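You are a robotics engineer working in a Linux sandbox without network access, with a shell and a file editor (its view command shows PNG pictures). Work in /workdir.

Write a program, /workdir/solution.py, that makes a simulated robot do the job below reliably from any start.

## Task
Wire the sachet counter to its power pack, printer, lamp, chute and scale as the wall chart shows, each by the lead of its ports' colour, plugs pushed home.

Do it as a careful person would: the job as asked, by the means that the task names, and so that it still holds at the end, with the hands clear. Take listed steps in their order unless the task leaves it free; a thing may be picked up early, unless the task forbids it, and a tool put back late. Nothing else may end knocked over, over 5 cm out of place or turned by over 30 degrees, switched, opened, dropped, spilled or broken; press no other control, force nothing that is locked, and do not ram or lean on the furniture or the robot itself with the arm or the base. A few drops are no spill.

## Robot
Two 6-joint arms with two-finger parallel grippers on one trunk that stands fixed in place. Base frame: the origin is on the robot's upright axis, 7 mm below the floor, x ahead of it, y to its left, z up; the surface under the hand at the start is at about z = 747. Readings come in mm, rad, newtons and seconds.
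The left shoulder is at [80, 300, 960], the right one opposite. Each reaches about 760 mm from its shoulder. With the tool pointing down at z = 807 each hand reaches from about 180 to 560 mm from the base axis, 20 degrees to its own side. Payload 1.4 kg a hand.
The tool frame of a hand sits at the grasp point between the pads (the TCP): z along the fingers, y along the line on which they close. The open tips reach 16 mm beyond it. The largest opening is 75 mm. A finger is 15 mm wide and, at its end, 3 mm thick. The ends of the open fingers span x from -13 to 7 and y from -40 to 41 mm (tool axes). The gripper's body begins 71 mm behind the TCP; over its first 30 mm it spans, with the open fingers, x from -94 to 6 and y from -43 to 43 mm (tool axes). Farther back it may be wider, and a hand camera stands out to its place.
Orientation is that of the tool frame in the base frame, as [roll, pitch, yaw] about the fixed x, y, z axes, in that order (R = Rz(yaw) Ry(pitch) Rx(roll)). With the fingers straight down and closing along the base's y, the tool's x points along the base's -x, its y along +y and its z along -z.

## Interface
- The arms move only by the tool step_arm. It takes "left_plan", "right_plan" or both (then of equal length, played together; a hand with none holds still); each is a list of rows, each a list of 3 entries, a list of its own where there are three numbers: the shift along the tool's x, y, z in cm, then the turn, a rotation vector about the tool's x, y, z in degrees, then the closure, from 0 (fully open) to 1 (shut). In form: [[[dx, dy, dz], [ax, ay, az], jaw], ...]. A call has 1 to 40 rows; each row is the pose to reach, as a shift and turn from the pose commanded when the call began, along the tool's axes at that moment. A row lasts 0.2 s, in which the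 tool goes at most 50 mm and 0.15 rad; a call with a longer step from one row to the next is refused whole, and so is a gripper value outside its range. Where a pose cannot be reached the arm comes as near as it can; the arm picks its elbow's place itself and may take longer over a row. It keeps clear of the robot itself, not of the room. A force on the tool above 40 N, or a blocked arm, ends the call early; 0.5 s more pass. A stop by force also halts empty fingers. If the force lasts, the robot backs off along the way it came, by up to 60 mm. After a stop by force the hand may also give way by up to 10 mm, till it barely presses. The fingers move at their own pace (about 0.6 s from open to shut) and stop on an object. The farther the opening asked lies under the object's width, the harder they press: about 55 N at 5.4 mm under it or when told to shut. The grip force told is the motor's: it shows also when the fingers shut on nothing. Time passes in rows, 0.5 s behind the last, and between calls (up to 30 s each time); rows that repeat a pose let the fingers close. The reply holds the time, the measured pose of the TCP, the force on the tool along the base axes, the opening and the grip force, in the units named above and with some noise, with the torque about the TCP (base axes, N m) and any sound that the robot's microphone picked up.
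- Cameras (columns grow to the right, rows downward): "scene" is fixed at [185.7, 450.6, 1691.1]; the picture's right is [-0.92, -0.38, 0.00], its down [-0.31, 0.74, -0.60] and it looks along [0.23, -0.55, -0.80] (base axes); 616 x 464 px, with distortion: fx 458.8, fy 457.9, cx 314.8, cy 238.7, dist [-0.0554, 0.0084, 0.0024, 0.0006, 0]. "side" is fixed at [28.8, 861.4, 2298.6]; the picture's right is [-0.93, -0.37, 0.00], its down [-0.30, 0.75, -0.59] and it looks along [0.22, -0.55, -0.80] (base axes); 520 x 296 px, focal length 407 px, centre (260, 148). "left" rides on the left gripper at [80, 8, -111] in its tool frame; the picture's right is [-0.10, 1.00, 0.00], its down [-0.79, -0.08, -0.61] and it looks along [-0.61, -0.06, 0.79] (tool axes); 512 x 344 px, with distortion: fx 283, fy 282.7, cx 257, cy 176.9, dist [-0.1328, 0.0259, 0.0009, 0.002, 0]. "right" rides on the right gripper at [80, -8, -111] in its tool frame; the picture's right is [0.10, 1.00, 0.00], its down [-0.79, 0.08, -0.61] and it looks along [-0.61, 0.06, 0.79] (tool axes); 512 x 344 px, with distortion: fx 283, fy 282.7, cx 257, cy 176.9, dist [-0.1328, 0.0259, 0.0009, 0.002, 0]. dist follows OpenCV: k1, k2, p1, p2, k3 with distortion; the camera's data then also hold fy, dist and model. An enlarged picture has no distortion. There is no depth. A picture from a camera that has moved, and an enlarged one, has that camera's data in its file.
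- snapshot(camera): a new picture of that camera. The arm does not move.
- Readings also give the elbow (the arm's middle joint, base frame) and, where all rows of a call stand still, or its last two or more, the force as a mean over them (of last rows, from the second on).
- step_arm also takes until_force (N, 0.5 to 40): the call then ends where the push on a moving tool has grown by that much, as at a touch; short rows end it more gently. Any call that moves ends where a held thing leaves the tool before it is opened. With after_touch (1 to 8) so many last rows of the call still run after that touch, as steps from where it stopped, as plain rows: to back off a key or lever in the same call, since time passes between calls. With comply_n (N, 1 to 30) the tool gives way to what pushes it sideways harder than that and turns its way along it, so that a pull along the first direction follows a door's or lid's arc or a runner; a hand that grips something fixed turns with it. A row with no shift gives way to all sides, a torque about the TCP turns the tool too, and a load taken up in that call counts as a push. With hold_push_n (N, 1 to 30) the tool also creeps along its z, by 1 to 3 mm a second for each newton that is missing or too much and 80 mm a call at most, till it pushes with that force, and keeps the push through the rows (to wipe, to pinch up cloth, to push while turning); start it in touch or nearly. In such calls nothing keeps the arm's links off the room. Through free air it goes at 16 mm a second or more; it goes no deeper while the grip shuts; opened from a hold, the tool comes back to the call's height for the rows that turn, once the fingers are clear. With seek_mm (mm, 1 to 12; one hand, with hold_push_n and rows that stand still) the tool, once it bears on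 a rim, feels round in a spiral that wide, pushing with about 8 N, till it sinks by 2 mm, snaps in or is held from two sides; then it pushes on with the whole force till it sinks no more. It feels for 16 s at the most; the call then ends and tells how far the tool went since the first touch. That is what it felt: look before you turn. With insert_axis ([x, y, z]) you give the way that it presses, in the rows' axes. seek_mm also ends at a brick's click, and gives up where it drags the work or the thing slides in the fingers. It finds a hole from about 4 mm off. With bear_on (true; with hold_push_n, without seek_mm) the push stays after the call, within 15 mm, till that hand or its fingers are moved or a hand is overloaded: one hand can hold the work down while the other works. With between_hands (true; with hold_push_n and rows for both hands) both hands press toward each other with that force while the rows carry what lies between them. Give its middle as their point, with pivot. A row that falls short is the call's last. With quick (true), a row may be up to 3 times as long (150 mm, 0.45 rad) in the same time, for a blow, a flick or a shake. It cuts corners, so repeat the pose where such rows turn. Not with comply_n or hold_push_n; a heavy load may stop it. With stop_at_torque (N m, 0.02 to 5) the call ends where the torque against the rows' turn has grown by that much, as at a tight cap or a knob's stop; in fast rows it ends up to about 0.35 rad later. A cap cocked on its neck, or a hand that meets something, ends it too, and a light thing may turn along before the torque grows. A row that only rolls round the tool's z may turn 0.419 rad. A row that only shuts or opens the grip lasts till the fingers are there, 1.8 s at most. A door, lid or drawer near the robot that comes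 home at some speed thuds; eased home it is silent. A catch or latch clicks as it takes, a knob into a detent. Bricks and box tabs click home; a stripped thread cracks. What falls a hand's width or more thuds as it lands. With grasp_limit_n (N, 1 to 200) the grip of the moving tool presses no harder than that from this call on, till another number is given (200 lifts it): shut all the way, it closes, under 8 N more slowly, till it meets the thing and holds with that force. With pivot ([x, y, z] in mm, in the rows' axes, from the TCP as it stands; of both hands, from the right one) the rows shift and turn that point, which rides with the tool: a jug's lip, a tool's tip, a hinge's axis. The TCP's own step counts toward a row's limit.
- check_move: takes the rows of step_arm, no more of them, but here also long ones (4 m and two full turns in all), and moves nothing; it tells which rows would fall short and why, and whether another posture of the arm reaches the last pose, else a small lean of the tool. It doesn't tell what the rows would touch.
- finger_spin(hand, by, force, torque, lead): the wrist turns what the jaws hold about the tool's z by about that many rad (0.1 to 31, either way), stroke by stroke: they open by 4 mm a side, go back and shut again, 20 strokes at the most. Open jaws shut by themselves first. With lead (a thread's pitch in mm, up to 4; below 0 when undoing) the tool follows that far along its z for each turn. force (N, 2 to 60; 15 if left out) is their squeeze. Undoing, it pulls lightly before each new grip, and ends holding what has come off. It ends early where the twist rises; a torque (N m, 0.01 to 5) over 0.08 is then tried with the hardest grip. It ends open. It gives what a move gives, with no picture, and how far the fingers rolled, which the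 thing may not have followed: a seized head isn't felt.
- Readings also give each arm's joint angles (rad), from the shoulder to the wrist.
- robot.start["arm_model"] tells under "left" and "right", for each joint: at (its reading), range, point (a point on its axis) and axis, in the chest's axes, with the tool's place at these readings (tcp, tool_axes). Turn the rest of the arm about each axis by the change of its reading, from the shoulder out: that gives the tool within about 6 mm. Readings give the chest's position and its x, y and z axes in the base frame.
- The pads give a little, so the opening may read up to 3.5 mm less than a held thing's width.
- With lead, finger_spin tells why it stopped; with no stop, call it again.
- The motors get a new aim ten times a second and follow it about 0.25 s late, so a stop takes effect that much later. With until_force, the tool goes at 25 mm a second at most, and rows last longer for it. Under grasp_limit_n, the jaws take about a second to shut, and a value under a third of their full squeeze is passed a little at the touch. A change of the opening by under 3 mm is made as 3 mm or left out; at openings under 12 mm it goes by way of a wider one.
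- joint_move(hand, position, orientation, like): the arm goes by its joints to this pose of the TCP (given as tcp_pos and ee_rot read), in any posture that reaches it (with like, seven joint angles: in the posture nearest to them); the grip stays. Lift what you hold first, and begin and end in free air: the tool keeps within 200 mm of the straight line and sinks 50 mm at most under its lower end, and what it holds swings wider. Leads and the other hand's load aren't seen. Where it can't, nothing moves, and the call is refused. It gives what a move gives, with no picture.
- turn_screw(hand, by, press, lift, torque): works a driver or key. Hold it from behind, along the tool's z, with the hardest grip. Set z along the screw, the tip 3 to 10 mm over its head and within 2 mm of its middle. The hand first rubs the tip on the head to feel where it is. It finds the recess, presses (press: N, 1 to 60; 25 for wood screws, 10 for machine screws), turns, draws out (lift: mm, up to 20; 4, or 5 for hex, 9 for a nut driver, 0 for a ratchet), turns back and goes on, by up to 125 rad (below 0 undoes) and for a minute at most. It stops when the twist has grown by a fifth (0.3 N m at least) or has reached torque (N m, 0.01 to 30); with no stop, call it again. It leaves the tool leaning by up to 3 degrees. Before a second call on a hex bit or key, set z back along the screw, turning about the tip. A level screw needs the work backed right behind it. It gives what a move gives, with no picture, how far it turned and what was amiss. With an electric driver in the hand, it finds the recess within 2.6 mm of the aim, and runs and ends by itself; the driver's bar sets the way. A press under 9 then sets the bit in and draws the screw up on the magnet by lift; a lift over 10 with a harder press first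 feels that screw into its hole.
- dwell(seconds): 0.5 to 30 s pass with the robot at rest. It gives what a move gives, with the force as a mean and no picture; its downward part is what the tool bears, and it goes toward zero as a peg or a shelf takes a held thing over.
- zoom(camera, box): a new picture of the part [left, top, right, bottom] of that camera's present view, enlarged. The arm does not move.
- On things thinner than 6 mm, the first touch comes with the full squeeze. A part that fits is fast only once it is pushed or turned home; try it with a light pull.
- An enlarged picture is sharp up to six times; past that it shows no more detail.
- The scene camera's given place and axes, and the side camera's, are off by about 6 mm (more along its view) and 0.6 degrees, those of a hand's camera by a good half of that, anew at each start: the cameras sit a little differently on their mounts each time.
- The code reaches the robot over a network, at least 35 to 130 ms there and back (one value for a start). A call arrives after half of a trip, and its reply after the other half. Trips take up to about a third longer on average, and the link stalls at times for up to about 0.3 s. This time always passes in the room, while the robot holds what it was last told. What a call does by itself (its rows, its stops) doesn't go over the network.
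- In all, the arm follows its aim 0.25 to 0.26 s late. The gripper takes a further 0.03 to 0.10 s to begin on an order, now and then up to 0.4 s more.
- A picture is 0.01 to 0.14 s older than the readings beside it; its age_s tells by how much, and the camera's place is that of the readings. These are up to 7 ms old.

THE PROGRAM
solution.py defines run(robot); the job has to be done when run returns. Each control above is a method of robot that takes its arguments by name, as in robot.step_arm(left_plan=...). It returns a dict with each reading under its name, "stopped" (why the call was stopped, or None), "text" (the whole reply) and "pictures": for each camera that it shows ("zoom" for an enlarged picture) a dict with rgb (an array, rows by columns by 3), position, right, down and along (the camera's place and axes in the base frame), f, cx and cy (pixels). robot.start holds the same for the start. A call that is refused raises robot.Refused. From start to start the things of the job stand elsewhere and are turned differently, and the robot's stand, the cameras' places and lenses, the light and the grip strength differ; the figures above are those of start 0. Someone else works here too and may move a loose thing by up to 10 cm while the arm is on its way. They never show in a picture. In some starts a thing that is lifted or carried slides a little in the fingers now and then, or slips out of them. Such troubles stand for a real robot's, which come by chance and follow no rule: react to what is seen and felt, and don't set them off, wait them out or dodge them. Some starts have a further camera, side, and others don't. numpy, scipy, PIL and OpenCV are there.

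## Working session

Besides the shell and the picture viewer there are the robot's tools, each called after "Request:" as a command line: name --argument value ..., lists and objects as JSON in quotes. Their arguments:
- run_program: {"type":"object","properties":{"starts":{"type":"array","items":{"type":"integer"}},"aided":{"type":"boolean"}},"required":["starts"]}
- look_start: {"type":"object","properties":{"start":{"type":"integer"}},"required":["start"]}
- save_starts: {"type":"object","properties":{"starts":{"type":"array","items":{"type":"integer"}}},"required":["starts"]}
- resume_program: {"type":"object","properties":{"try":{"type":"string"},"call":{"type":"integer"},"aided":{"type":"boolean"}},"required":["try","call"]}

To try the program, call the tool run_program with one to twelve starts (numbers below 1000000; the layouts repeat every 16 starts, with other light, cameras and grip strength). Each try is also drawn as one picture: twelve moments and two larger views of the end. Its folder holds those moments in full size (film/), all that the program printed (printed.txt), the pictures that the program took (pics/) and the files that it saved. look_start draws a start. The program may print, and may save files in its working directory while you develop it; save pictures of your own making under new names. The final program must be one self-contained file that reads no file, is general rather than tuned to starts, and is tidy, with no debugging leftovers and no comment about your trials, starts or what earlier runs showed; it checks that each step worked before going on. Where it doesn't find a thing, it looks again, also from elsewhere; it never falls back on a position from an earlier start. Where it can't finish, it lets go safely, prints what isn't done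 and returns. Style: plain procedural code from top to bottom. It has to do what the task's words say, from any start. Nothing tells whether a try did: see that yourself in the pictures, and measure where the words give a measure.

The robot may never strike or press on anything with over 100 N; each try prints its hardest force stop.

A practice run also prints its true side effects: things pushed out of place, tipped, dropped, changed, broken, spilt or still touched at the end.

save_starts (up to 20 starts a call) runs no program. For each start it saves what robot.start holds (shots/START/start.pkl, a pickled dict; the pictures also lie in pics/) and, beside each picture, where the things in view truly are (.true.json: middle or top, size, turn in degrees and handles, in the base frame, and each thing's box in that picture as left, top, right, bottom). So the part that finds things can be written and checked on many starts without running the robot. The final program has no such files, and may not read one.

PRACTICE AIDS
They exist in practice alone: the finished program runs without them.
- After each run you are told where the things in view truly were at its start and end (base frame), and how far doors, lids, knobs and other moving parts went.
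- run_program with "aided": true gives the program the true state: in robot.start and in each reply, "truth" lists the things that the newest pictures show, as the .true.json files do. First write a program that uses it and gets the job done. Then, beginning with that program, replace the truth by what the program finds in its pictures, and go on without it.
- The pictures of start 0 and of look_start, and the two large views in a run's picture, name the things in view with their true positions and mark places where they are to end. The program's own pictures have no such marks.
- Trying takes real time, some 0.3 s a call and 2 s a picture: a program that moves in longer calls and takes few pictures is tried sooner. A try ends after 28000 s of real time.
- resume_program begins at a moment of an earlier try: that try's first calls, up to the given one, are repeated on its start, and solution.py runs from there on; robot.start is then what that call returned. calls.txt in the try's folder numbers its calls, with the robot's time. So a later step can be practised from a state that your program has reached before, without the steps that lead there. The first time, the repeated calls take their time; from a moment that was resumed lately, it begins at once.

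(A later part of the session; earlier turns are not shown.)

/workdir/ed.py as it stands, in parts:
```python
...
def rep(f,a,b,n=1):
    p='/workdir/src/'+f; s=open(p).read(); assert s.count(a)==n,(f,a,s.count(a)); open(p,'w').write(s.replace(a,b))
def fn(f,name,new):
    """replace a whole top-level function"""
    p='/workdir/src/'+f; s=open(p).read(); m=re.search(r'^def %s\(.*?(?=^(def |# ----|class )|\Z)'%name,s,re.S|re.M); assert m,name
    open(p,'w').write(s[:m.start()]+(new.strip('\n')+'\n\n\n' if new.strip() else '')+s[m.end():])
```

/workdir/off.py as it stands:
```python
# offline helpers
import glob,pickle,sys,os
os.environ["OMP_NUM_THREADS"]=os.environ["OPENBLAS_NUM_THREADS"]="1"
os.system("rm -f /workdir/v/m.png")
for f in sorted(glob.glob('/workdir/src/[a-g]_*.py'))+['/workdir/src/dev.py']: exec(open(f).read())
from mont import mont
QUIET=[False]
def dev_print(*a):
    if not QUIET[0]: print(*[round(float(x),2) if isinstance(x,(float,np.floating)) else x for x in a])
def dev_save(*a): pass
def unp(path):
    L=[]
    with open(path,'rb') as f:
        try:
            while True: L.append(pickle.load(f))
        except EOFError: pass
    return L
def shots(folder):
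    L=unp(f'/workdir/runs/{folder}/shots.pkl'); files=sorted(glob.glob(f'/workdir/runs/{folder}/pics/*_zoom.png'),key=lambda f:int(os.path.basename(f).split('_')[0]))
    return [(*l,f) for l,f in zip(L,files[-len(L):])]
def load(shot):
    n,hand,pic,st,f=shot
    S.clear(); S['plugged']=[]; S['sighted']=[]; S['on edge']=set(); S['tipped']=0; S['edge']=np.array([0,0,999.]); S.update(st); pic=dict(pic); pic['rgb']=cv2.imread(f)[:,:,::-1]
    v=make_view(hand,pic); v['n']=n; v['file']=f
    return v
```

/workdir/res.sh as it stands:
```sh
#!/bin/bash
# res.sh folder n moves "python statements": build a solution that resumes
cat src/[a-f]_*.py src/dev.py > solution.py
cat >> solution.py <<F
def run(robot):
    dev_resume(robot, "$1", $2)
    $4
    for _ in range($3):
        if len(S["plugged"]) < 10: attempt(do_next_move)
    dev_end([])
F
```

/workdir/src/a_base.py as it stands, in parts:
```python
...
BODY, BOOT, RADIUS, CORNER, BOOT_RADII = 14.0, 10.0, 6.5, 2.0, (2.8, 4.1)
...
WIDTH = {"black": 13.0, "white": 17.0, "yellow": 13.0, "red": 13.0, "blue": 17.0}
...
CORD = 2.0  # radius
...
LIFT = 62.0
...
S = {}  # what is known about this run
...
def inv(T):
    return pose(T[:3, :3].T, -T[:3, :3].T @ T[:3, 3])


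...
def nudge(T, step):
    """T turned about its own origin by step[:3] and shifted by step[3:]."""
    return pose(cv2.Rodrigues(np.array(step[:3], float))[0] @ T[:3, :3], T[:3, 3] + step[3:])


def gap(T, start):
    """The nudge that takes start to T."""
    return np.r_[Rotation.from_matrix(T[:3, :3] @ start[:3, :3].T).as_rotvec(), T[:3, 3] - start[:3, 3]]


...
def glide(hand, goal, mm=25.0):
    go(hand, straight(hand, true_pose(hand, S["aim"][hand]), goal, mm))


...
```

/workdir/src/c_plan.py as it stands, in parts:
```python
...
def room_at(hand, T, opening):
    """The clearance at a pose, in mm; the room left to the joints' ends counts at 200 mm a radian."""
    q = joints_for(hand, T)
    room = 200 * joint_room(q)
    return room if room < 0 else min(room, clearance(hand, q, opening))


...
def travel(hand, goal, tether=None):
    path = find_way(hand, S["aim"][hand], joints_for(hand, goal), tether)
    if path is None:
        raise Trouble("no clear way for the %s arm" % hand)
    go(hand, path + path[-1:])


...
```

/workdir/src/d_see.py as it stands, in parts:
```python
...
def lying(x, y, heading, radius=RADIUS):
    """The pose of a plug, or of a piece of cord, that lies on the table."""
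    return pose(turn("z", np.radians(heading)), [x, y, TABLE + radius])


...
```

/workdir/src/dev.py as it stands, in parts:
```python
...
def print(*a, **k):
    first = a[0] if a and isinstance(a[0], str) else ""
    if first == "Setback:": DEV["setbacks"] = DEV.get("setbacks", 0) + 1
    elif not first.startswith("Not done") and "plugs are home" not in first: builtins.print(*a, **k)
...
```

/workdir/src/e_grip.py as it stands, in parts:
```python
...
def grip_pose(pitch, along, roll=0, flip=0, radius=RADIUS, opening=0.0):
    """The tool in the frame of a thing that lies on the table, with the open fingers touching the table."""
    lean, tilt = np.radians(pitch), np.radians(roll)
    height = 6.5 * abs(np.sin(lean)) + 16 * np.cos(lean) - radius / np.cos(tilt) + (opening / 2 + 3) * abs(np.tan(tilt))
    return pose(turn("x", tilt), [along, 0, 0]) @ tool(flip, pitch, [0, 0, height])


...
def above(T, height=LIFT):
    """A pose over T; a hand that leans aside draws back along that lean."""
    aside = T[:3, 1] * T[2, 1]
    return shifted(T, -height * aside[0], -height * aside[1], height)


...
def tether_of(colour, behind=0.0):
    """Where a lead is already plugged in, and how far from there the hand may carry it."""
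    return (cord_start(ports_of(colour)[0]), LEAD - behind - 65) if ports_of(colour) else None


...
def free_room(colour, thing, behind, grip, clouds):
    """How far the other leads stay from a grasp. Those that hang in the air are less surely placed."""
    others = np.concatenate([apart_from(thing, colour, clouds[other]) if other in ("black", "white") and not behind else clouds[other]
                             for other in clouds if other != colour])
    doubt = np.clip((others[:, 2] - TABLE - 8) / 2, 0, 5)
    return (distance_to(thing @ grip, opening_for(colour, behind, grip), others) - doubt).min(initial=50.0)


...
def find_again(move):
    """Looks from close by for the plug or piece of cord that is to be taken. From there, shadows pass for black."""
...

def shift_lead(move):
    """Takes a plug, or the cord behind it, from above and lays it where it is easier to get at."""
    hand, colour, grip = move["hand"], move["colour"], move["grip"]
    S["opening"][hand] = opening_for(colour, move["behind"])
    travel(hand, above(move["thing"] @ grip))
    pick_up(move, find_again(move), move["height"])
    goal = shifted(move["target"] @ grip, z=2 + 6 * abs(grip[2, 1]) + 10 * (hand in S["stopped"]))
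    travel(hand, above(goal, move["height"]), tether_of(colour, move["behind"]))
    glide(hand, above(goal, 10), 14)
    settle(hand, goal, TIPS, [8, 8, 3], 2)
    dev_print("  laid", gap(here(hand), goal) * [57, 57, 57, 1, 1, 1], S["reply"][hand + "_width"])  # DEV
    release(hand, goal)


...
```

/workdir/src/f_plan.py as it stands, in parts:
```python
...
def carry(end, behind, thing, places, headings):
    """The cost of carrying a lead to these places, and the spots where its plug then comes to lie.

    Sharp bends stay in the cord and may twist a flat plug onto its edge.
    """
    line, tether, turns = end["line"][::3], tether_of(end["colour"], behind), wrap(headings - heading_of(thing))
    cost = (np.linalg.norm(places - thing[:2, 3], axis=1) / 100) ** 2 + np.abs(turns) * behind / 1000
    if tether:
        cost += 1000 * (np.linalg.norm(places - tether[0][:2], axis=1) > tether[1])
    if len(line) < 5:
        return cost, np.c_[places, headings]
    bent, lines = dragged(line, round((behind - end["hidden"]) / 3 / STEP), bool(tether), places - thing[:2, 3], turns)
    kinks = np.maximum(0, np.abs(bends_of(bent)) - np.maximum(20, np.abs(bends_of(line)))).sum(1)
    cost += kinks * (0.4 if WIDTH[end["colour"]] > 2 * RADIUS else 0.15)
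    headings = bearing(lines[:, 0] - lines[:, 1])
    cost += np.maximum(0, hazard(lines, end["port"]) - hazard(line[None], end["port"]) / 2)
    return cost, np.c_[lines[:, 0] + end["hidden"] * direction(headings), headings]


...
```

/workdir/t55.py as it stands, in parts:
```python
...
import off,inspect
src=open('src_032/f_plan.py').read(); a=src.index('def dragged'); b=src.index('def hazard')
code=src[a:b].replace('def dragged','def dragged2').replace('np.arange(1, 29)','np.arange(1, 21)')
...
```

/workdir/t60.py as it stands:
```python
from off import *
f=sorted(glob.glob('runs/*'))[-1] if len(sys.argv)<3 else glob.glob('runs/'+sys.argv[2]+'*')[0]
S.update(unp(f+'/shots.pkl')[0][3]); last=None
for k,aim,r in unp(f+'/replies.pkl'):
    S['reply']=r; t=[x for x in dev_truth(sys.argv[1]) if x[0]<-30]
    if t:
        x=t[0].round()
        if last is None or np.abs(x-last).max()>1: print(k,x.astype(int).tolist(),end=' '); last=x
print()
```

Request:
resume_program --try "032_start215" --call 780 --aided true

```text
start 215: the program crashed; ended at 919 s after 13 calls; force stops 0; side effects: none; picture: runs/045_start215/film.png
truly, at the start (base frame, mm): black lead middle [423.0, 242.0, 753.0]; black plug middle [415.0, 429.0, 755.0], turned 53.0 degrees; black plug middle [317.0, 62.0, 755.0], turned 142.0 degrees; white lead middle [394.0, 228.0, 752.0]; white plug middle [376.0, 422.0, 755.0], turned -21.0 degrees; white plug middle [450.0, 38.0, 755.0], turned -174.0 degrees; yellow lead middle [246.0, 99.0, 751.0]; yellow plug middle [291.0, 270.0, 755.0], turned -64.0 degrees; yellow plug middle [350.0, -77.0, 755.0], turned -126.0 degrees; red lead middle [493.0, 92.0, 751.0]; red plug middle [494.0, 308.0, 755.0], turned -4.0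 degrees; red plug middle [548.0, -115.0, 755.0], turned -153.0 degrees; blue lead middle [375.0, 150.0, 751.0]; blue plug middle [289.0, 341.0, 755.0], turned 43.0 degrees; blue plug middle [433.0, -53.0, 755.0], turned -142.0 degrees; large check weight middle [457.0, 573.0, 780.0], turned 9.0 degrees
truly, at the end (base frame, mm): black lead middle [373.0, 375.0, 768.0]; black plug middle [461.0, 485.0, 788.0], turned -80.0 degrees; black plug middle [490.0, 289.0, 788.0], turned -82.0 degrees; white lead middle [405.0, 254.0, 765.0]; white plug middle [476.0, 383.0, 788.0], turned -80.0 degrees; white plug middle [498.0, 239.0, 788.0], turned -80.0 degrees; yellow lead middle [411.0, 94.0, 768.0]; yellow plug middle [508.0, 191.0, 788.0], turned -82.0 degrees; yellow plug middle [534.0, 23.0, 788.0], turned -81.0 degrees; red lead middle [430.0, 21.0, 766.0]; red plug middle [516.0, 141.0, 788.0], turned -81.0 degrees; red plug middle [547.0, -63.0, 788.0], turned -82.0 degrees; blue lead middle [461.0, -24.0, 769.0]; blue plug middle [391.0, 182.0, 755.0], turned 17.0 degrees; blue plug middle [565.0, -180.0, 788.0], turned -81.0 degrees; large check weight middle [457.0, 573.0, 780.0], turned 9.0 degrees
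Traceback (most recent call last):
  File "solution.py", line 1888, in run
    dev_redo('left','blue',4,225,(-93,-215,96),(-131,-282,100),-15,24,0,min)
    ~~~~~~~~^^^^^^^^^^^^^^^^^^^^^^^^^^^^^^^^^^^^^^^^^^^^^^^^^^^^^^^^^^^^^^^^
  File "solution.py", line 1881, in dev_redo
    shift_lead(dict(hand=hand, colour=colour, port=port, behind=behind, thing=thing, target=target, grip=grip, height=height))
    ~~~~~~~~~~^^^^^^^^^^^^^^^^^^^^^^^^^^^^^^^^^^^^^^^^^^^^^^^^^^^^^^^^^^^^^^^^^^^^^^^^^^^^^^^^^^^^^^^^^^^^^^^^^^^^^^^^^^^^^^^^
  File "solution.py", line 1231, in shift_lead
    travel(hand, above(move["thing"] @ grip))
    ~~~~~~^^^^^^^^^^^^^^^^^^^^^^^^^^^^^^^^^^^
  File "solution.py", line 787, in travel
    raise Trouble("no clear way for the %s arm" % hand)
<run_path>.Trouble: no clear way for the left arm
```

```bash
cd /workdir && python3 t60.py blue
```

```text
Traceback (most recent call last):
  File "/workdir/t60.py", line 3, in <module>
    S.update(unp(f+'/shots.pkl')[0][3]); last=None
             ~~~^^^^^^^^^^^^^^^^
  File "/workdir/off.py", line 13, in unp
    with open(path,'rb') as f:
         ~~~~^^^^^^^^^^^
FileNotFoundError: [Errno 2] No such file or directory: 'runs/045_start215/shots.pkl'
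```

```bash
cd /workdir && ./res.sh 032_start215 780 0 "globals()['free_room']=lambda *a: 9; dev_redo('left','blue',4,225,(-93,-215,96),(-131,-282,100),-15,24)"
```

```text
(no output)
```

Request:
resume_program --try "032_start215" --call 780 --aided true

```text
start 215: the program ran to its end; ended at 961 s after 39 calls; force stops 0; side effects: none; picture: runs/046_start215/film.png
truly, at the start (base frame, mm): black lead middle [423.0, 242.0, 753.0]; black plug middle [415.0, 429.0, 755.0], turned 53.0 degrees; black plug middle [317.0, 62.0, 755.0], turned 142.0 degrees; white lead middle [394.0, 228.0, 752.0]; white plug middle [376.0, 422.0, 755.0], turned -21.0 degrees; white plug middle [450.0, 38.0, 755.0], turned -174.0 degrees; yellow lead middle [246.0, 99.0, 751.0]; yellow plug middle [291.0, 270.0, 755.0], turned -64.0 degrees; yellow plug middle [350.0, -77.0, 755.0], turned -126.0 degrees; red lead middle [493.0, 92.0, 751.0]; red plug middle [494.0, 308.0, 755.0], turned -4.0 degrees; red plug middle [548.0, -115.0, 755.0], turned -153.0 degrees; blue lead middle [375.0, 150.0, 751.0]; blue plug middle [289.0, 341.0, 755.0], turned 43.0 degrees; blue plug middle [433.0, -53.0, 755.0], turned -142.0 degrees; large check weight middle [457.0, 573.0, 780.0], turned 9.0 degrees
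truly, at the end (base frame, mm): black lead middle [373.0, 375.0, 769.0]; black plug middle [461.0, 485.0, 788.0], turned -80.0 degrees; black plug middle [490.0, 289.0, 788.0], turned -82.0 degrees; white lead middle [391.0, 269.0, 764.0]; white plug middle [476.0, 383.0, 788.0], turned -79.0 degrees; white plug middle [498.0, 238.0, 788.0], turned -77.0 degrees; yellow lead middle [411.0, 94.0, 768.0]; yellow plug middle [508.0, 191.0, 788.0], turned -82.0 degrees; yellow plug middle [534.0, 23.0, 788.0], turned -81.0 degrees; red lead middle [429.0, 21.0, 767.0]; red plug middle [516.0, 141.0, 788.0], turned -81.0 degrees; red plug middle [547.0, -63.0, 788.0], turned -82.0 degrees; blue lead middle [438.0, -65.0, 762.0]; blue plug middle [423.0, 124.0, 757.0], turned -34.0 degrees; blue plug middle [565.0, -180.0, 788.0], turned -81.0 degrees; large check weight middle [457.0, 573.0, 780.0], turned 9.0 degrees
home 0 plugged 9 setbacks 0
```

```bash
cd /workdir && python3 t60.py blue; ./res.sh 028_start24 812 0 "globals()['free_room']=lambda *a: 9; dev_redo('left','white',1,180,(-124,13,-81),(-121,192,-80),15,24)"
```

```text
782 [-113, -8, -32, 96, 88] 794 [-90, -70, -30, 155, 90] 795 [-90, -73, -30, -169, 90] 796 [-91, -72, -30, -154, 90] 797 [-93, -73, -30, 68, 90] 798 [-94, -74, -30, 81, 90] 799 [-94, -70, -30, 45, 90] 
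```

Request:
resume_program --try "028_start24" --call 812 --aided true

```text
start 24: the program ran to its end; ended at 918 s after 34 calls; force stops 0; side effects: none; picture: runs/047_start24/film.png
truly, at the start (base frame, mm): black lead middle [398.0, 79.0, 742.0]; black plug middle [350.0, 282.0, 745.0], turned 43.0 degrees; black plug middle [396.0, -135.0, 745.0], turned 174.0 degrees; white lead middle [383.0, 79.0, 741.0]; white plug middle [396.0, 294.0, 745.0], turned -3.0 degrees; white plug middle [371.0, -136.0, 745.0], turned 177.0 degrees; yellow lead middle [218.0, -87.0, 742.0]; yellow plug middle [269.0, 107.0, 745.0], turned -38.0 degrees; yellow plug middle [289.0, -280.0, 745.0], turned -152.0 degrees; red lead middle [451.0, -81.0, 742.0]; red plug middle [438.0, 136.0, 745.0], turned 0.0 degrees; red plug middle [432.0, -293.0, 745.0], turned 158.0 degrees; blue lead middle [381.0, -59.0, 744.0]; blue plug middle [328.0, 112.0, 746.0], turned 61.0 degrees; blue plug middle [382.0, -265.0, 745.0], turned -162.0 degrees; large check weight middle [420.0, 395.0, 771.0], turned 7.0 degrees
truly, at the end (base frame, mm): black lead middle [332.0, 212.0, 759.0]; black plug middle [421.0, 307.0, 779.0], turned -83.0 degrees; black plug middle [445.0, 110.0, 779.0], turned -84.0 degrees; white lead middle [319.0, 172.0, 748.0]; white plug middle [432.0, 205.0, 779.0], turned -84.0 degrees; white plug middle [356.0, 10.0, 745.0], turned -151.0 degrees; yellow lead middle [218.0, -88.0, 741.0]; yellow plug middle [268.0, 107.0, 745.0], turned -38.0 degrees; yellow plug middle [280.0, -286.0, 745.0], turned -158.0 degrees; red lead middle [391.0, -152.0, 756.0]; red plug middle [466.0, -38.0, 779.0], turned -84.0 degrees; red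 plug middle [491.0, -244.0, 779.0], turned -83.0 degrees; blue lead middle [400.0, -232.0, 755.0]; blue plug middle [471.0, -88.0, 778.0], turned -83.0 degrees; blue plug middle [504.0, -361.0, 779.0], turned -84.0 degrees; large check weight middle [420.0, 395.0, 771.0], turned 7.0 degrees
home 0 plugged 7 setbacks 0
```

```bash
cd /workdir && python3 t60.py white; ls runs | tail -6; python3 - <<'E'
import glob,cv2,numpy as np
ims=[cv2.imread(f) for r in sorted(glob.glob('runs/04[2-7]*')) for f in glob.glob(r+'/dbg/*map.jpg')]
ims=[i[:,:i.shape[1]//2] for i in ims]
while len(ims)%2: ims.append(ims[0]*0)
cv2.imwrite('v/m.png',cv2.resize(np.vstack([np.hstack(ims[i:i+2]) for i in range(0,len(ims),2)]),None,fx=.5,fy=.5,interpolation=cv2.INTER_AREA))
E
```

```text
814 [-108, -168, -30, -88, 90] 817 [-103, -168, -30, -86, 90] 820 [-98, -165, -30, -79, 90] 822 [-108, 11, -30, -86, 90] 823 [-108, 8, -30, -86, 90] 824 [-108, 10, -30, -87, 90] 826 [-108, 12, -30, -89, 90] 827 [-111, 9, -30, -68, 90] 
042_start3005
043_start215
044_start43
045_start215
046_start215
047_start24
```

View /workdir/v/m.png

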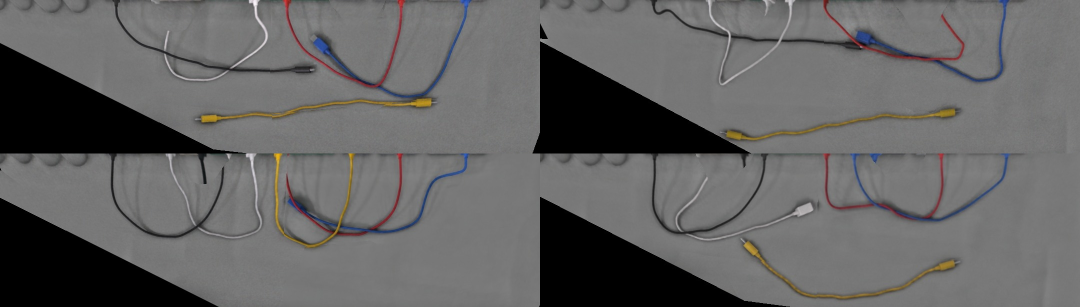

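```bash
cd /workdir && python3 - <<'E'
from ed import *
rep('e_grip.py','''def shift_lead(move):
    """Takes a plug, or the cord behind it, from above and lays it where it is easier to get at."""
    hand, colour, grip = move["hand"], move["colour"], move["grip"]
''','''def is_flat(colour):
    return WIDTH[colour] > 2 * RADIUS


def carry_height(move, clouds):
    """How high a lead is carried. Lifting a cord far from its plug twists it, and may turn a flat plug onto its edge."""
    colour, grip, step = move["colour"], move["grip"], gap(move["target"], move["thing"])
    for height in (24, 34, 44) if is_flat(colour) and move["behind"] > 90 else ():
        way = [above(nudge(move["thing"], share * step) @ grip, height) for share in np.linspace(0, 1, 21)]
        if all(room_at(move["hand"], T, 17.0) > 8 and free_room(colour, T @ inv(grip), move["behind"], grip, clouds) > 3 for T in way):
            return height
    return LIFT


def shift_lead(move, clouds):
    """Takes a plug, or the cord behind it, from above and lays it where it is easier to get at."""
    hand, colour, grip, height = move["hand"], move["colour"], move["grip"], carry_height(move, clouds)
''')
rep('e_grip.py','''find_again(move), move["height"])''','''find_again(move), height)''')
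rep('e_grip.py','''    travel(hand, above(goal, move["height"]), tether_of(colour, move["behind"]))
''','''    if height < LIFT:
        glide(hand, above(goal, height))
    else:
        travel(hand, above(goal), tether_of(colour, move["behind"]))
''')
rep('e_grip.py','''dev_print("  laid", gap''','''dev_print("  laid", height, gap''')
rep('f_plan.py','''(0.4 if WIDTH[end["colour"]] > 2 * RADIUS else 0.15)''','''(0.4 if is_flat(end["colour"]) else 0.15)''')
rep('f_plan.py','shift_lead(move)','shift_lead(move, clouds)')
E
cat > t61.py <<'E'
from off import *
import collections
C=collections.Counter()
for f in sorted(glob.glob('cache/028*')+glob.glob('cache/0[34]*')+glob.glob('cache/024_start43*')):
    D=pickle.load(open(f,'rb'))
    for i,d in enumerate(D[:22]):
        m=d['move']
        if not m or not m['ok'] or m['target'] is None or not is_flat(m['colour']) or m['behind']<=90: continue
        S.clear(); S.update(d['S'])
        thing,target=lying(*m['thing'],CORD),lying(*m['target'],CORD)
        grip=max([grip_pose(p,0,0,fl,CORD,15.) for p in (0,15,-15,30) for fl in (0,180)],key=lambda g:min(16,*[room_at(m['hand'],T@g,15.) for T in (thing,target)]))
        h=carry_height(dict(m,thing=thing,target=target,grip=grip),d['clouds']); C[h]+=1
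        print(f[6:9]+f[15:-4],d['n'],m['colour'][0],int(m['behind']),int(h),end=' | ')
print(C)
E
python3 t61.py
```

```text
02443 324 w 150 62 | 02443 586 b 180 62 | 02443 623 b 180 24 | 02817 440 b 255 24 | 02817 581 w 195 24 | 02820 790 b 255 24 | 02820 827 b 180 24 | 02820 864 b 120 24 | 02820 902 b 150 24 | 02822 416 w 135 24 | 02822 653 b 165 44 | 02823 480 w 150 24 | 02823 610 b 165 24 | 02824 664 b 255 34 | 02824 813 w 180 44 | 02826 192 w 195 24 | 02828 472 w 270 34 | 02828 511 w 106 24 | 02831 366 w 165 24 | 02831 681 b 135 44 | 02837 259 w 150 24 | 02837 444 b 165 44 | 02837 482 b 105 24 | 02841 557 w 135 24 | 02859 415 w 135 24 | 02859 547 w 210 24 | 02859 584 w 246 24 | 02859 878 b 150 62 | 02875 256 w 105 24 | 02875 611 b 120 24 | 02875 835 b 165 62 | 02875 873 b 150 24 | 02875 1093 b 165 24 | 031200 580 w 135 24 | 031201 558 w 135 24 | 031203 233 w 135 24 | 031203 319 w 150 24 | 031203 644 b 105 24 | 031204 602 b 315 24 | 031204 640 w 210 44 | 031204 677 w 105 24 | 031204 813 b 150 24 | 031204 945 b 225 24 | 031205 278 w 105 34 | 031208 511 w 195 24 | 031209 336 b 255 24 | 031209 482 w 120 24 | 031210 411 w 210 24 | 031210 802 b 195 24 | 031211 361 w 165 24 | 032213 301 w 165 24 | 032213 513 b 150 44 | 032214 411 w 135 24 | 032214 657 b 150 44 | 032215 694 b 330 24 | 032215 781 b 225 44 | 032215 818 b 180 34 | 032215 853 b 150 24 | 0412996 139 w 165 24 | 0412996 599 b 195 24 | 0412996 637 b 150 24 | 0412997 269 w 150 24 | 0412998 489 w 135 24 | 0412998 612 w 120 24 | 0412999 440 w 150 24 | 0412999 568 b 225 24 | 0412999 646 b 195 24 | 0413000 671 w 225 24 | 0413000 770 w 165 24 | 0413003 237 w 120 24 | 0413003 380 w 165 24 | 0413004 651 w 165 24 | 0413005 526 b 135 24 | 0413005 702 b 120 24 | 0413008 866 w 195 24 | 0413009 379 w 120 24 | 0413015 458 w 150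 24 | 0413019 238 w 105 24 | 0413019 336 w 135 24 | 0413019 564 b 120 24 | 0413019 630 b 135 24 | Counter({24: 65, 44: 8, 62.0: 4, 34: 4})
```

```bash
cd /workdir && python3 - <<'E'
from ed import *
fn('e_grip.py','carry_height','''
def carry_height(move, clouds):
    """How high a lead is carried. Lifting a cord far from its plug twists it, and may turn a flat plug onto its edge."""
    colour, grip, step = move["colour"], move["grip"], gap(move["target"], move["thing"])
    below = {other: clouds[other] for other in clouds if other not in move["over"]}
    for height in (24, 34, 44) if is_flat(colour) and move["behind"] > 90 else ():
        way = [above(nudge(move["thing"], share * step) @ grip, height) for share in np.linspace(0, 1, 21)]
        if all(room_at(move["hand"], T, 17.0) > 8 and free_room(colour, T @ inv(grip), move["behind"], grip, below) > 3 for T in way):
            return height
    return LIFT
''')
E
cp src_041/dev.py src/dev.py; cat src/[a-f]_*.py src/dev.py > solution.py; python3 lint.py; cat sm.sh
```

```text
unused {'time'}
#!/bin/bash
for r in runs/$1_*; do echo "${r#*start} m$(grep -c MOVE $r/log.txt) snaps $(grep -c snap $r/log.txt) pops $(grep -c pop $r/log.txt) out $(grep seated $r/log.txt | tail -10 | awk '{printf "%.1f ", $4}') $(grep 'TROUBLE\|stopped' $r/log.txt | grep -v 'no lead can' | sed -e 's/^\[[0-9.]*|//' -e 's/\] TROUBLE//' -e 's/the //g' | cut -c1-40 | head -6 | tr '\n' ';')"; done
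```

Request:
run_program --starts '[3005,3021,3037,3035,3031,3032,3029,3030,3023,3051,3047,3028]' --aided true

```text
start 3005: the program ran to its end; ended at 1110 s after 903 calls; force stops 0; side effects: none; picture: runs/048_start3005/film.png
truly, at the start (base frame, mm): black lead middle [317.0, 108.0, 739.0]; black plug middle [268.0, 310.0, 743.0], turned 28.0 degrees; black plug middle [315.0, -105.0, 743.0], turned -177.0 degrees; white lead middle [382.0, 210.0, 739.0]; white plug middle [305.0, 409.0, 743.0], turned 17.0 degrees; white plug middle [402.0, 6.0, 743.0], turned 164.0 degrees; yellow lead middle [272.0, 1.0, 739.0]; yellow plug middle [227.0, 214.0, 743.0], turned 8.0 degrees; yellow plug middle [306.0, -214.0, 743.0], turned -171.0 degrees; red lead middle [439.0, 50.0, 739.0]; red plug middle [418.0, 266.0, 743.0], turned 14.0 degrees; red plug middle [434.0, -168.0, 743.0], turned -179.0 degrees; blue lead middle [343.0, -3.0, 739.0]; blue plug middle [341.0, 211.0, 743.0], turned 2.0 degrees; blue plug middle [413.0, -196.0, 743.0], turned -137.0 degrees; large check weight middle [432.0, 499.0, 769.0], turned 6.0 degrees
truly, at the end (base frame, mm): black lead middle [339.0, 301.0, 757.0]; black plug middle [432.0, 410.0, 777.0], turned -84.0 degrees; black plug middle [454.0, 213.0, 777.0], turned -83.0 degrees; white lead middle [341.0, 228.0, 755.0]; white plug middle [443.0, 308.0, 776.0], turned -85.0 degrees; white plug middle [459.0, 163.0, 776.0], turned -84.0 degrees; yellow lead middle [366.0, 20.0, 757.0]; yellow plug middle [467.0, 114.0, 777.0], turned -84.0 degrees; yellow plug middle [485.0, -55.0, 777.0], turned -84.0 degrees; red lead middle [379.0, -48.0, 755.0]; red plug middle [472.0, 64.0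, 777.0], turned -84.0 degrees; red plug middle [495.0, -141.0, 777.0], turned -84.0 degrees; blue lead middle [399.0, -131.0, 760.0]; blue plug middle [477.0, 14.0, 777.0], turned -83.0 degrees; blue plug middle [507.0, -258.0, 777.0], turned -85.0 degrees; large check weight middle [432.0, 499.0, 769.0], turned 6.0 degrees
home 10 plugged 10 setbacks 1

start 3021: the program ran to its end; ended at 1139 s after 910 calls; force stops 0; side effects: none; picture: runs/048_start3021/film.png
truly, at the start (base frame, mm): black lead middle [317.0, 108.0, 739.0]; black plug middle [268.0, 310.0, 743.0], turned 28.0 degrees; black plug middle [315.0, -105.0, 743.0], turned -177.0 degrees; white lead middle [382.0, 210.0, 739.0]; white plug middle [305.0, 409.0, 743.0], turned 17.0 degrees; white plug middle [402.0, 6.0, 743.0], turned 164.0 degrees; yellow lead middle [272.0, 1.0, 739.0]; yellow plug middle [227.0, 214.0, 743.0], turned 8.0 degrees; yellow plug middle [306.0, -214.0, 743.0], turned -171.0 degrees; red lead middle [439.0, 50.0, 739.0]; red plug middle [418.0, 266.0, 743.0], turned 14.0 degrees; red plug middle [434.0, -168.0, 743.0], turned -179.0 degrees; blue lead middle [343.0, -3.0, 739.0]; blue plug middle [341.0, 211.0, 743.0], turned 2.0 degrees; blue plug middle [413.0, -196.0, 743.0], turned -137.0 degrees; large check weight middle [432.0, 499.0, 769.0], turned 6.0 degrees
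truly, at the end (base frame, mm): black lead middle [338.0, 295.0, 757.0]; black plug middle [431.0, 410.0, 776.0], turned -84.0 degrees; black plug middle [454.0, 213.0, 777.0], turned -84.0 degrees; white lead middle [342.0, 228.0, 755.0]; white plug middle [443.0, 308.0, 776.0], turned -85.0 degrees; white plug middle [459.0, 164.0, 776.0], turned -84.0 degrees; yellow lead middle [367.0, 18.0, 755.0]; yellow plug middle [467.0, 114.0, 777.0], turned -84.0 degrees; yellow plug middle [485.0, -55.0, 777.0], turned -84.0 degrees; red lead middle [379.0, -49.0, 756.0]; red plug middle [472.0, 64.0, 777.0], turned -84.0 degrees; red plug middle [495.0, -141.0, 777.0], turned -84.0 degrees; blue lead middle [403.0, -139.0, 761.0]; blue plug middle [477.0, 14.0, 777.0], turned -82.0 degrees; blue plug middle [507.0, -259.0, 776.0], turned -84.0 degrees; large check weight middle [432.0, 499.0, 769.0], turned 6.0 degrees
home 10 plugged 10 setbacks 1

start 3037: the program ran to its end; ended at 979 s after 828 calls; force stops 0; side effects: none; picture: runs/048_start3037/film.png
truly, at the start (base frame, mm): black lead middle [317.0, 108.0, 739.0]; black plug middle [268.0, 310.0, 743.0], turned 28.0 degrees; black plug middle [315.0, -105.0, 743.0], turned -177.0 degrees; white lead middle [382.0, 210.0, 739.0]; white plug middle [305.0, 409.0, 743.0], turned 17.0 degrees; white plug middle [402.0, 6.0, 743.0], turned 164.0 degrees; yellow lead middle [272.0, 1.0, 739.0]; yellow plug middle [227.0, 214.0, 743.0], turned 8.0 degrees; yellow plug middle [306.0, -214.0, 743.0], turned -171.0 degrees; red lead middle [439.0, 50.0, 739.0]; red plug middle [418.0, 266.0, 743.0], turned 14.0 degrees; red plug middle [434.0, -168.0, 743.0], turned -179.0 degrees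; blue lead middle [343.0, -3.0, 739.0]; blue plug middle [341.0, 211.0, 743.0], turned 2.0 degrees; blue plug middle [413.0, -196.0, 743.0], turned -137.0 degrees; large check weight middle [432.0, 499.0, 769.0], turned 6.0 degrees
truly, at the end (base frame, mm): black lead middle [339.0, 301.0, 757.0]; black plug middle [432.0, 410.0, 776.0], turned -84.0 degrees; black plug middle [454.0, 213.0, 777.0], turned -84.0 degrees; white lead middle [341.0, 227.0, 755.0]; white plug middle [443.0, 308.0, 776.0], turned -84.0 degrees; white plug middle [458.0, 163.0, 777.0], turned -84.0 degrees; yellow lead middle [366.0, 20.0, 756.0]; yellow plug middle [467.0, 114.0, 777.0], turned -84.0 degrees; yellow plug middle [485.0, -55.0, 777.0], turned -84.0 degrees; red lead middle [379.0, -48.0, 755.0]; red plug middle [472.0, 64.0, 777.0], turned -84.0 degrees; red plug middle [494.0, -142.0, 777.0], turned -84.0 degrees; blue lead middle [399.0, -131.0, 759.0]; blue plug middle [477.0, 14.0, 776.0], turned -84.0 degrees; blue plug middle [507.0, -259.0, 776.0], turned -85.0 degrees; large check weight middle [432.0, 499.0, 769.0], turned 6.0 degrees
home 10 plugged 10 setbacks 0

start 3035: the program ran to its end; ended at 1378 s after 1155 calls; force stops 0; side effects: none; picture: runs/048_start3035/film.png
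truly, at the start (base frame, mm): black lead middle [384.0, 93.0, 746.0]; black plug middle [364.0, 287.0, 749.0], turned -18.0 degrees; black plug middle [351.0, -115.0, 750.0], turned 157.0 degrees; white lead middle [438.0, 28.0, 745.0]; white plug middle [438.0, 221.0, 750.0], turned -29.0 degrees; white plug middle [419.0, -183.0, 749.0], turned 162.0 degrees; yellow lead middle [281.0, -45.0, 745.0]; yellow plug middle [254.0, 169.0, 749.0], turned -11.0 degrees; yellow plug middle [312.0, -260.0, 749.0], turned -170.0 degrees; red lead middle [503.0, -73.0, 745.0]; red plug middle [506.0, 145.0, 749.0], turned -1.0 degrees; red plug middle [501.0, -291.0, 749.0], turned 178.0 degrees; blue lead middle [380.0, -7.0, 746.0]; blue plug middle [408.0, 208.0, 750.0], turned -12.0 degrees; blue plug middle [374.0, -224.0, 749.0], turned -180.0 degrees; large check weight middle [511.0, 410.0, 775.0], turned 2.0 degrees
truly, at the end (base frame, mm): black lead middle [420.0, 210.0, 769.0]; black plug middle [505.0, 322.0, 782.0], turned -88.0 degrees; black plug middle [512.0, 124.0, 783.0], turned 92.0 degrees; white lead middle [407.0, 160.0, 762.0]; white plug middle [508.0, 219.0, 783.0], turned -90.0 degrees; white plug middle [513.0, 75.0, 783.0], turned -89.0 degrees; yellow lead middle [409.0, -67.0, 762.0]; yellow plug middle [516.0, 24.0, 783.0], turned -88.0 degrees; yellow plug middle [523.0, -146.0, 783.0], turned -88.0 degrees; red lead middle [418.0, -133.0, 761.0]; red plug middle [519.0, -26.0, 782.0], turned -88.0 degrees; red plug middle [526.0, -233.0, 783.0], turned -88.0 degrees; blue lead middle [433.0, -215.0, 764.0]; blue plug middle [520.0, -76.0, 782.0], turned -88.0 degrees; blue plug middle [529.0, -351.0, 783.0], turned -88.0 degrees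; large check weight middle [511.0, 410.0, 775.0], turned 2.0 degrees
home 10 plugged 10 setbacks 1

start 3031: the program ran to its end; ended at 1324 s after 1107 calls; force stops 0; side effects: none; picture: runs/048_start3031/film.png
truly, at the start (base frame, mm): black lead middle [423.0, 242.0, 753.0]; black plug middle [415.0, 429.0, 755.0], turned 53.0 degrees; black plug middle [317.0, 62.0, 755.0], turned 142.0 degrees; white lead middle [394.0, 228.0, 752.0]; white plug middle [376.0, 422.0, 755.0], turned -21.0 degrees; white plug middle [450.0, 38.0, 755.0], turned -174.0 degrees; yellow lead middle [246.0, 99.0, 751.0]; yellow plug middle [291.0, 270.0, 755.0], turned -64.0 degrees; yellow plug middle [350.0, -77.0, 755.0], turned -126.0 degrees; red lead middle [493.0, 92.0, 751.0]; red plug middle [494.0, 308.0, 755.0], turned -4.0 degrees; red plug middle [548.0, -115.0, 755.0], turned -153.0 degrees; blue lead middle [375.0, 150.0, 751.0]; blue plug middle [289.0, 341.0, 755.0], turned 43.0 degrees; blue plug middle [433.0, -53.0, 755.0], turned -142.0 degrees; large check weight middle [457.0, 573.0, 780.0], turned 9.0 degrees
truly, at the end (base frame, mm): black lead middle [373.0, 377.0, 767.0]; black plug middle [461.0, 485.0, 788.0], turned -81.0 degrees; black plug middle [491.0, 289.0, 788.0], turned -81.0 degrees; white lead middle [379.0, 297.0, 764.0]; white plug middle [476.0, 383.0, 788.0], turned -81.0 degrees; white plug middle [498.0, 239.0, 788.0], turned -80.0 degrees; yellow lead middle [410.0, 94.0, 768.0]; yellow plug middle [508.0, 191.0, 788.0], turned -81.0 degrees; yellow plug middle [533.0, 23.0, 788.0], turned -81.0 degrees; red lead middle [431.0, 14.0, 766.0]; red plug middle [516.0, 141.0, 788.0], turned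 -81.0 degrees; red plug middle [547.0, -63.0, 788.0], turned -81.0 degrees; blue lead middle [454.0, -60.0, 771.0]; blue plug middle [523.0, 91.0, 789.0], turned -81.0 degrees; blue plug middle [564.0, -181.0, 788.0], turned -80.0 degrees; large check weight middle [457.0, 573.0, 780.0], turned 9.0 degrees
home 10 plugged 10 setbacks 0

start 3032: the program ran to its end; ended at 1086 s after 935 calls; force stops 0; side effects: none; picture: runs/048_start3032/film.png
truly, at the start (base frame, mm): black lead middle [398.0, 79.0, 742.0]; black plug middle [350.0, 282.0, 745.0], turned 43.0 degrees; black plug middle [396.0, -135.0, 745.0], turned 174.0 degrees; white lead middle [383.0, 79.0, 741.0]; white plug middle [396.0, 294.0, 745.0], turned -3.0 degrees; white plug middle [371.0, -136.0, 745.0], turned 177.0 degrees; yellow lead middle [218.0, -87.0, 742.0]; yellow plug middle [269.0, 107.0, 745.0], turned -38.0 degrees; yellow plug middle [289.0, -280.0, 745.0], turned -152.0 degrees; red lead middle [451.0, -81.0, 742.0]; red plug middle [438.0, 136.0, 745.0], turned 0.0 degrees; red plug middle [432.0, -293.0, 745.0], turned 158.0 degrees; blue lead middle [381.0, -59.0, 744.0]; blue plug middle [328.0, 112.0, 746.0], turned 61.0 degrees; blue plug middle [382.0, -265.0, 745.0], turned -162.0 degrees; large check weight middle [420.0, 395.0, 771.0], turned 7.0 degrees
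truly, at the end (base frame, mm): black lead middle [330.0, 198.0, 759.0]; black plug middle [421.0, 307.0, 779.0], turned -83.0 degrees; black plug middle [445.0, 110.0, 779.0], turned -83.0 degrees; white lead middle [333.0, 129.0, 757.0]; white plug middle [434.0, 205.0, 779.0], turned -84.0 degrees; white plug middle [451.0, 61.0, 778.0], turned -83.0 degrees; yellow lead middle [363.0, -93.0, 758.0]; yellow plug middle [460.0, 11.0, 779.0], turned -83.0 degrees; yellow plug middle [480.0, -158.0, 779.0], turned -83.0 degrees; red lead middle [374.0, -152.0, 757.0]; red plug middle [466.0, -38.0, 779.0], turned -83.0 degrees; red plug middle [491.0, -244.0, 779.0], turned -83.0 degrees; blue lead middle [395.0, -237.0, 761.0]; blue plug middle [471.0, -88.0, 778.0], turned -83.0 degrees; blue plug middle [504.0, -361.0, 779.0], turned -83.0 degrees; large check weight middle [420.0, 395.0, 771.0], turned 7.0 degrees
home 10 plugged 10 setbacks 0

start 3029: the program ran to its end; ended at 1015 s after 839 calls; force stops 0; side effects: none; picture: runs/048_start3029/film.png
truly, at the start (base frame, mm): black lead middle [270.0, 15.0, 746.0]; black plug middle [326.0, 224.0, 748.0], turned -14.0 degrees; black plug middle [231.0, -196.0, 748.0], turned 176.0 degrees; white lead middle [397.0, -49.0, 744.0]; white plug middle [421.0, 165.0, 748.0], turned -7.0 degrees; white plug middle [372.0, -263.0, 748.0], turned 173.0 degrees; yellow lead middle [268.0, -96.0, 745.0]; yellow plug middle [279.0, 121.0, 748.0], turned -3.0 degrees; yellow plug middle [228.0, -309.0, 748.0], turned 162.0 degrees; red lead middle [412.0, 37.0, 747.0]; red plug middle [504.0, 226.0, 748.0], turned -28.0 degrees; red plug middle [435.0, -155.0, 749.0], turned -141.0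 degrees; blue lead middle [374.0, -92.0, 745.0]; blue plug middle [369.0, 118.0, 748.0], turned 29.0 degrees; blue plug middle [285.0, -267.0, 748.0], turned 107.0 degrees; large check weight middle [528.0, 357.0, 774.0], turned -6.0 degrees
truly, at the end (base frame, mm): black lead middle [395.0, 184.0, 763.0]; black plug middle [509.0, 271.0, 782.0], turned -96.0 degrees; black plug middle [490.0, 74.0, 783.0], turned -98.0 degrees; white lead middle [383.0, 109.0, 761.0]; white plug middle [499.0, 169.0, 781.0], turned -97.0 degrees; white plug middle [485.0, 24.0, 782.0], turned -95.0 degrees; yellow lead middle [366.0, -96.0, 762.0]; yellow plug middle [483.0, -26.0, 782.0], turned -95.0 degrees; yellow plug middle [467.0, -196.0, 782.0], turned -96.0 degrees; red lead middle [364.0, -170.0, 760.0]; red plug middle [478.0, -76.0, 782.0], turned -96.0 degrees; red plug middle [458.0, -282.0, 782.0], turned -96.0 degrees; blue lead middle [369.0, -252.0, 764.0]; blue plug middle [473.0, -126.0, 782.0], turned -95.0 degrees; blue plug middle [446.0, -399.0, 782.0], turned -96.0 degrees; large check weight middle [528.0, 357.0, 774.0], turned -6.0 degrees
home 10 plugged 10 setbacks 0

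start 3030: the program ran to its end; ended at 1184 s after 959 calls; force stops 0; side effects: none; picture: runs/048_start3030/film.png
truly, at the start (base frame, mm): black lead middle [436.0, 150.0, 747.0]; black plug middle [407.0, 349.0, 749.0], turned -25.0 degrees; black plug middle [536.0, -37.0, 749.0], turned -146.0 degrees; white lead middle [377.0, 47.0, 748.0]; white plug middle [362.0, 240.0, 749.0], turned 6.0 degrees; white plug middle [485.0, -115.0, 749.0], turned -121.0 degrees; yellow lead middle [280.0, 48.0, 746.0]; yellow plug middle [280.0, 248.0, 749.0], turned -41.0 degrees; yellow plug middle [368.0, -147.0, 749.0], turned -145.0 degrees; red lead middle [479.0, 2.0, 746.0]; red plug middle [361.0, 181.0, 752.0], turned 44.0 degrees; red plug middle [543.0, -203.0, 749.0], turned -167.0 degrees; blue lead middle [376.0, 21.0, 745.0]; blue plug middle [333.0, 232.0, 749.0], turned 19.0 degrees; blue plug middle [411.0, -193.0, 749.0], turned -168.0 degrees; large check weight middle [438.0, 487.0, 775.0], turned 13.0 degrees
truly, at the end (base frame, mm): black lead middle [371.0, 278.0, 764.0]; black plug middle [449.0, 399.0, 783.0], turned -77.0 degrees; black plug middle [494.0, 206.0, 783.0], turned -77.0 degrees; white lead middle [382.0, 209.0, 761.0]; white plug middle [472.0, 299.0, 783.0], turned -79.0 degrees; white plug middle [505.0, 157.0, 782.0], turned -76.0 degrees; yellow lead middle [431.0, -1.0, 762.0]; yellow plug middle [520.0, 109.0, 783.0], turned -77.0 degrees; yellow plug middle [558.0, -56.0, 783.0], turned -77.0 degrees; red lead middle [456.0, -35.0, 761.0]; red plug middle [531.0, 61.0, 783.0], turned -79.0 degrees; red plug middle [579.0, -141.0, 783.0], turned -77.0 degrees; blue lead middle [485.0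, -144.0, 761.0]; blue plug middle [542.0, 12.0, 782.0], turned -76.0 degrees; blue plug middle [605.0, -255.0, 783.0], turned -78.0 degrees; large check weight middle [438.0, 487.0, 775.0], turned 13.0 degrees
home 10 plugged 10 setbacks 2

start 3023: the program ran to its end; ended at 1160 s after 1005 calls; force stops 0; side effects: none; picture: runs/048_start3023/film.png
truly, at the start (base frame, mm): black lead middle [319.0, 50.0, 750.0]; black plug middle [342.0, 263.0, 752.0], turned -2.0 degrees; black plug middle [328.0, -162.0, 752.0], turned -163.0 degrees; white lead middle [405.0, -115.0, 748.0]; white plug middle [366.0, 94.0, 752.0], turned 11.0 degrees; white plug middle [377.0, -320.0, 752.0], turned 157.0 degrees; yellow lead middle [246.0, -88.0, 748.0]; yellow plug middle [282.0, 119.0, 752.0], turned -28.0 degrees; yellow plug middle [303.0, -290.0, 752.0], turned -142.0 degrees; red lead middle [454.0, -89.0, 748.0]; red plug middle [430.0, 127.0, 752.0], turned 6.0 degrees; red plug middle [452.0, -305.0, 752.0], turned 171.0 degrees; blue lead middle [325.0, -53.0, 749.0]; blue plug middle [286.0, 160.0, 754.0], turned 14.0 degrees; blue plug middle [342.0, -270.0, 752.0], turned -179.0 degrees; large check weight middle [464.0, 374.0, 777.0], turned 3.0 degrees
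truly, at the end (base frame, mm): black lead middle [360.0, 186.0, 766.0]; black plug middle [459.0, 286.0, 785.0], turned -87.0 degrees; black plug middle [470.0, 88.0, 785.0], turned -87.0 degrees; white lead middle [368.0, 143.0, 772.0]; white plug middle [462.0, 183.0, 786.0], turned -87.0 degrees; white plug middle [471.0, 39.0, 786.0], turned -89.0 degrees; yellow lead middle [371.0, -99.0, 765.0]; yellow plug middle [476.0, -12.0, 785.0], turned -87.0 degrees; yellow plug middle [486.0, -182.0, 785.0], turned -87.0 degrees; red lead middle [389.0, -186.0, 765.0]; red plug middle [480.0, -62.0, 786.0], turned -87.0 degrees; red plug middle [490.0, -269.0, 786.0], turned -87.0 degrees; blue lead middle [396.0, -254.0, 765.0]; blue plug middle [481.0, -112.0, 785.0], turned -87.0 degrees; blue plug middle [496.0, -386.0, 785.0], turned -88.0 degrees; large check weight middle [464.0, 374.0, 777.0], turned 3.0 degrees
home 10 plugged 10 setbacks 0

start 3051: the program ran to its end; ended at 1220 s after 1044 calls; force stops 0; side effects: none; picture: runs/048_start3051/film.png
truly, at the start (base frame, mm): black lead middle [384.0, 93.0, 746.0]; black plug middle [364.0, 287.0, 749.0], turned -18.0 degrees; black plug middle [351.0, -115.0, 750.0], turned 157.0 degrees; white lead middle [438.0, 28.0, 745.0]; white plug middle [438.0, 221.0, 750.0], turned -29.0 degrees; white plug middle [419.0, -183.0, 749.0], turned 162.0 degrees; yellow lead middle [281.0, -45.0, 745.0]; yellow plug middle [254.0, 169.0, 749.0], turned -11.0 degrees; yellow plug middle [312.0, -260.0, 749.0], turned -170.0 degrees; red lead middle [503.0, -73.0, 745.0]; red plug middle [506.0, 145.0, 749.0], turned -1.0 degrees; red plug middle [501.0, -291.0, 749.0], turned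 178.0 degrees; blue lead middle [380.0, -7.0, 746.0]; blue plug middle [408.0, 208.0, 750.0], turned -12.0 degrees; blue plug middle [374.0, -224.0, 749.0], turned -180.0 degrees; large check weight middle [511.0, 410.0, 775.0], turned 2.0 degrees
truly, at the end (base frame, mm): black lead middle [440.0, 170.0, 766.0]; black plug middle [505.0, 321.0, 783.0], turned -85.0 degrees; black plug middle [512.0, 124.0, 783.0], turned -87.0 degrees; white lead middle [412.0, 116.0, 760.0]; white plug middle [508.0, 218.0, 782.0], turned -86.0 degrees; white plug middle [513.0, 74.0, 783.0], turned -86.0 degrees; yellow lead middle [409.0, -66.0, 762.0]; yellow plug middle [517.0, 24.0, 783.0], turned -88.0 degrees; yellow plug middle [522.0, -146.0, 782.0], turned -87.0 degrees; red lead middle [417.0, -131.0, 761.0]; red plug middle [518.0, -26.0, 783.0], turned -88.0 degrees; red plug middle [526.0, -233.0, 783.0], turned -88.0 degrees; blue lead middle [434.0, -204.0, 764.0]; blue plug middle [520.0, -76.0, 782.0], turned -88.0 degrees; blue plug middle [529.0, -351.0, 783.0], turned -87.0 degrees; large check weight middle [511.0, 410.0, 775.0], turned 2.0 degrees
home 10 plugged 10 setbacks 0

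start 3047: the program ran to its end; ended at 1389 s after 1160 calls; force stops 1, the hardest at 40 N; side effects: none; picture: runs/048_start3047/film.png
truly, at the start (base frame, mm): black lead middle [423.0, 242.0, 753.0]; black plug middle [415.0, 429.0, 755.0], turned 53.0 degrees; black plug middle [317.0, 62.0, 755.0], turned 142.0 degrees; white lead middle [394.0, 228.0, 752.0]; white plug middle [376.0, 422.0, 755.0], turned -21.0 degrees; white plug middle [450.0, 38.0, 755.0], turned -174.0 degrees; yellow lead middle [246.0, 99.0, 751.0]; yellow plug middle [291.0, 270.0, 755.0], turned -64.0 degrees; yellow plug middle [350.0, -77.0, 755.0], turned -126.0 degrees; red lead middle [493.0, 92.0, 751.0]; red plug middle [494.0, 308.0, 755.0], turned -4.0 degrees; red plug middle [548.0, -115.0, 755.0], turned -153.0 degrees; blue lead middle [375.0, 150.0, 751.0]; blue plug middle [289.0, 341.0, 755.0], turned 43.0 degrees; blue plug middle [433.0, -53.0, 755.0], turned -142.0 degrees; large check weight middle [457.0, 573.0, 780.0], turned 9.0 degrees
truly, at the end (base frame, mm): black lead middle [372.0, 374.0, 770.0]; black plug middle [461.0, 485.0, 788.0], turned -80.0 degrees; black plug middle [490.0, 289.0, 788.0], turned -82.0 degrees; white lead middle [378.0, 306.0, 766.0]; white plug middle [475.0, 384.0, 788.0], turned -84.0 degrees; white plug middle [497.0, 239.0, 789.0], turned -81.0 degrees; yellow lead middle [411.0, 94.0, 767.0]; yellow plug middle [507.0, 191.0, 788.0], turned -82.0 degrees; yellow plug middle [534.0, 23.0, 788.0], turned -81.0 degrees; red lead middle [434.0, 15.0, 766.0]; red plug middle [514.0, 141.0, 788.0], turned -81.0 degrees; red plug middle [547.0, -63.0, 788.0], turned -81.0 degrees; blue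 lead middle [452.0, -52.0, 769.0]; blue plug middle [521.0, 92.0, 788.0], turned -82.0 degrees; blue plug middle [563.0, -180.0, 788.0], turned -83.0 degrees; large check weight middle [457.0, 573.0, 780.0], turned 9.0 degrees
home 10 plugged 10 setbacks 2

start 3028: the program ran to its end; ended at 1262 s after 1092 calls; force stops 0; side effects: none; picture: runs/048_start3028/film.png
truly, at the start (base frame, mm): black lead middle [275.0, 197.0, 739.0]; black plug middle [337.0, 383.0, 743.0], turned -54.0 degrees; black plug middle [296.0, -15.0, 743.0], turned -174.0 degrees; white lead middle [426.0, 105.0, 742.0]; white plug middle [369.0, 289.0, 743.0], turned 48.0 degrees; white plug middle [413.0, -107.0, 743.0], turned -180.0 degrees; yellow lead middle [196.0, -22.0, 738.0]; yellow plug middle [250.0, 186.0, 743.0], turned -8.0 degrees; yellow plug middle [221.0, -216.0, 743.0], turned -129.0 degrees; red lead middle [438.0, 47.0, 740.0]; red plug middle [462.0, 262.0, 743.0], turned -13.0 degrees; red plug middle [455.0, -169.0, 743.0], turned -168.0 degrees; blue lead middle [447.0, 134.0, 739.0]; blue plug middle [405.0, 347.0, 743.0], turned 13.0 degrees; blue plug middle [462.0, -81.0, 743.0], turned 174.0 degrees
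truly, at the end (base frame, mm): black lead middle [357.0, 269.0, 757.0]; black plug middle [456.0, 375.0, 776.0], turned -86.0 degrees; black plug middle [468.0, 177.0, 776.0], turned -86.0 degrees; white lead middle [356.0, 194.0, 755.0]; white plug middle [462.0, 272.0, 776.0], turned -87.0 degrees; white plug middle [471.0, 127.0, 776.0], turned -86.0 degrees; yellow lead middle [371.0, -8.0, 756.0]; yellow plug middle [475.0, 78.0, 776.0], turned -88.0 degrees; yellow plug middle [487.0, -92.0, 777.0], turned -86.0 degrees; red lead middle [382.0, -92.0, 753.0]; red plug middle [479.0, 28.0, 777.0], turned -87.0 degrees; red plug middle [492.0, -179.0, 777.0], turned -86.0 degrees; blue lead middle [397.0, -165.0, 759.0]; blue plug middle [481.0, -22.0, 776.0], turned -86.0 degrees; blue plug middle [498.0, -296.0, 777.0], turned -88.0 degrees; large check weight middle [460.0, 463.0, 769.0], turned 3.0 degrees
home 10 plugged 10 setbacks 1
```

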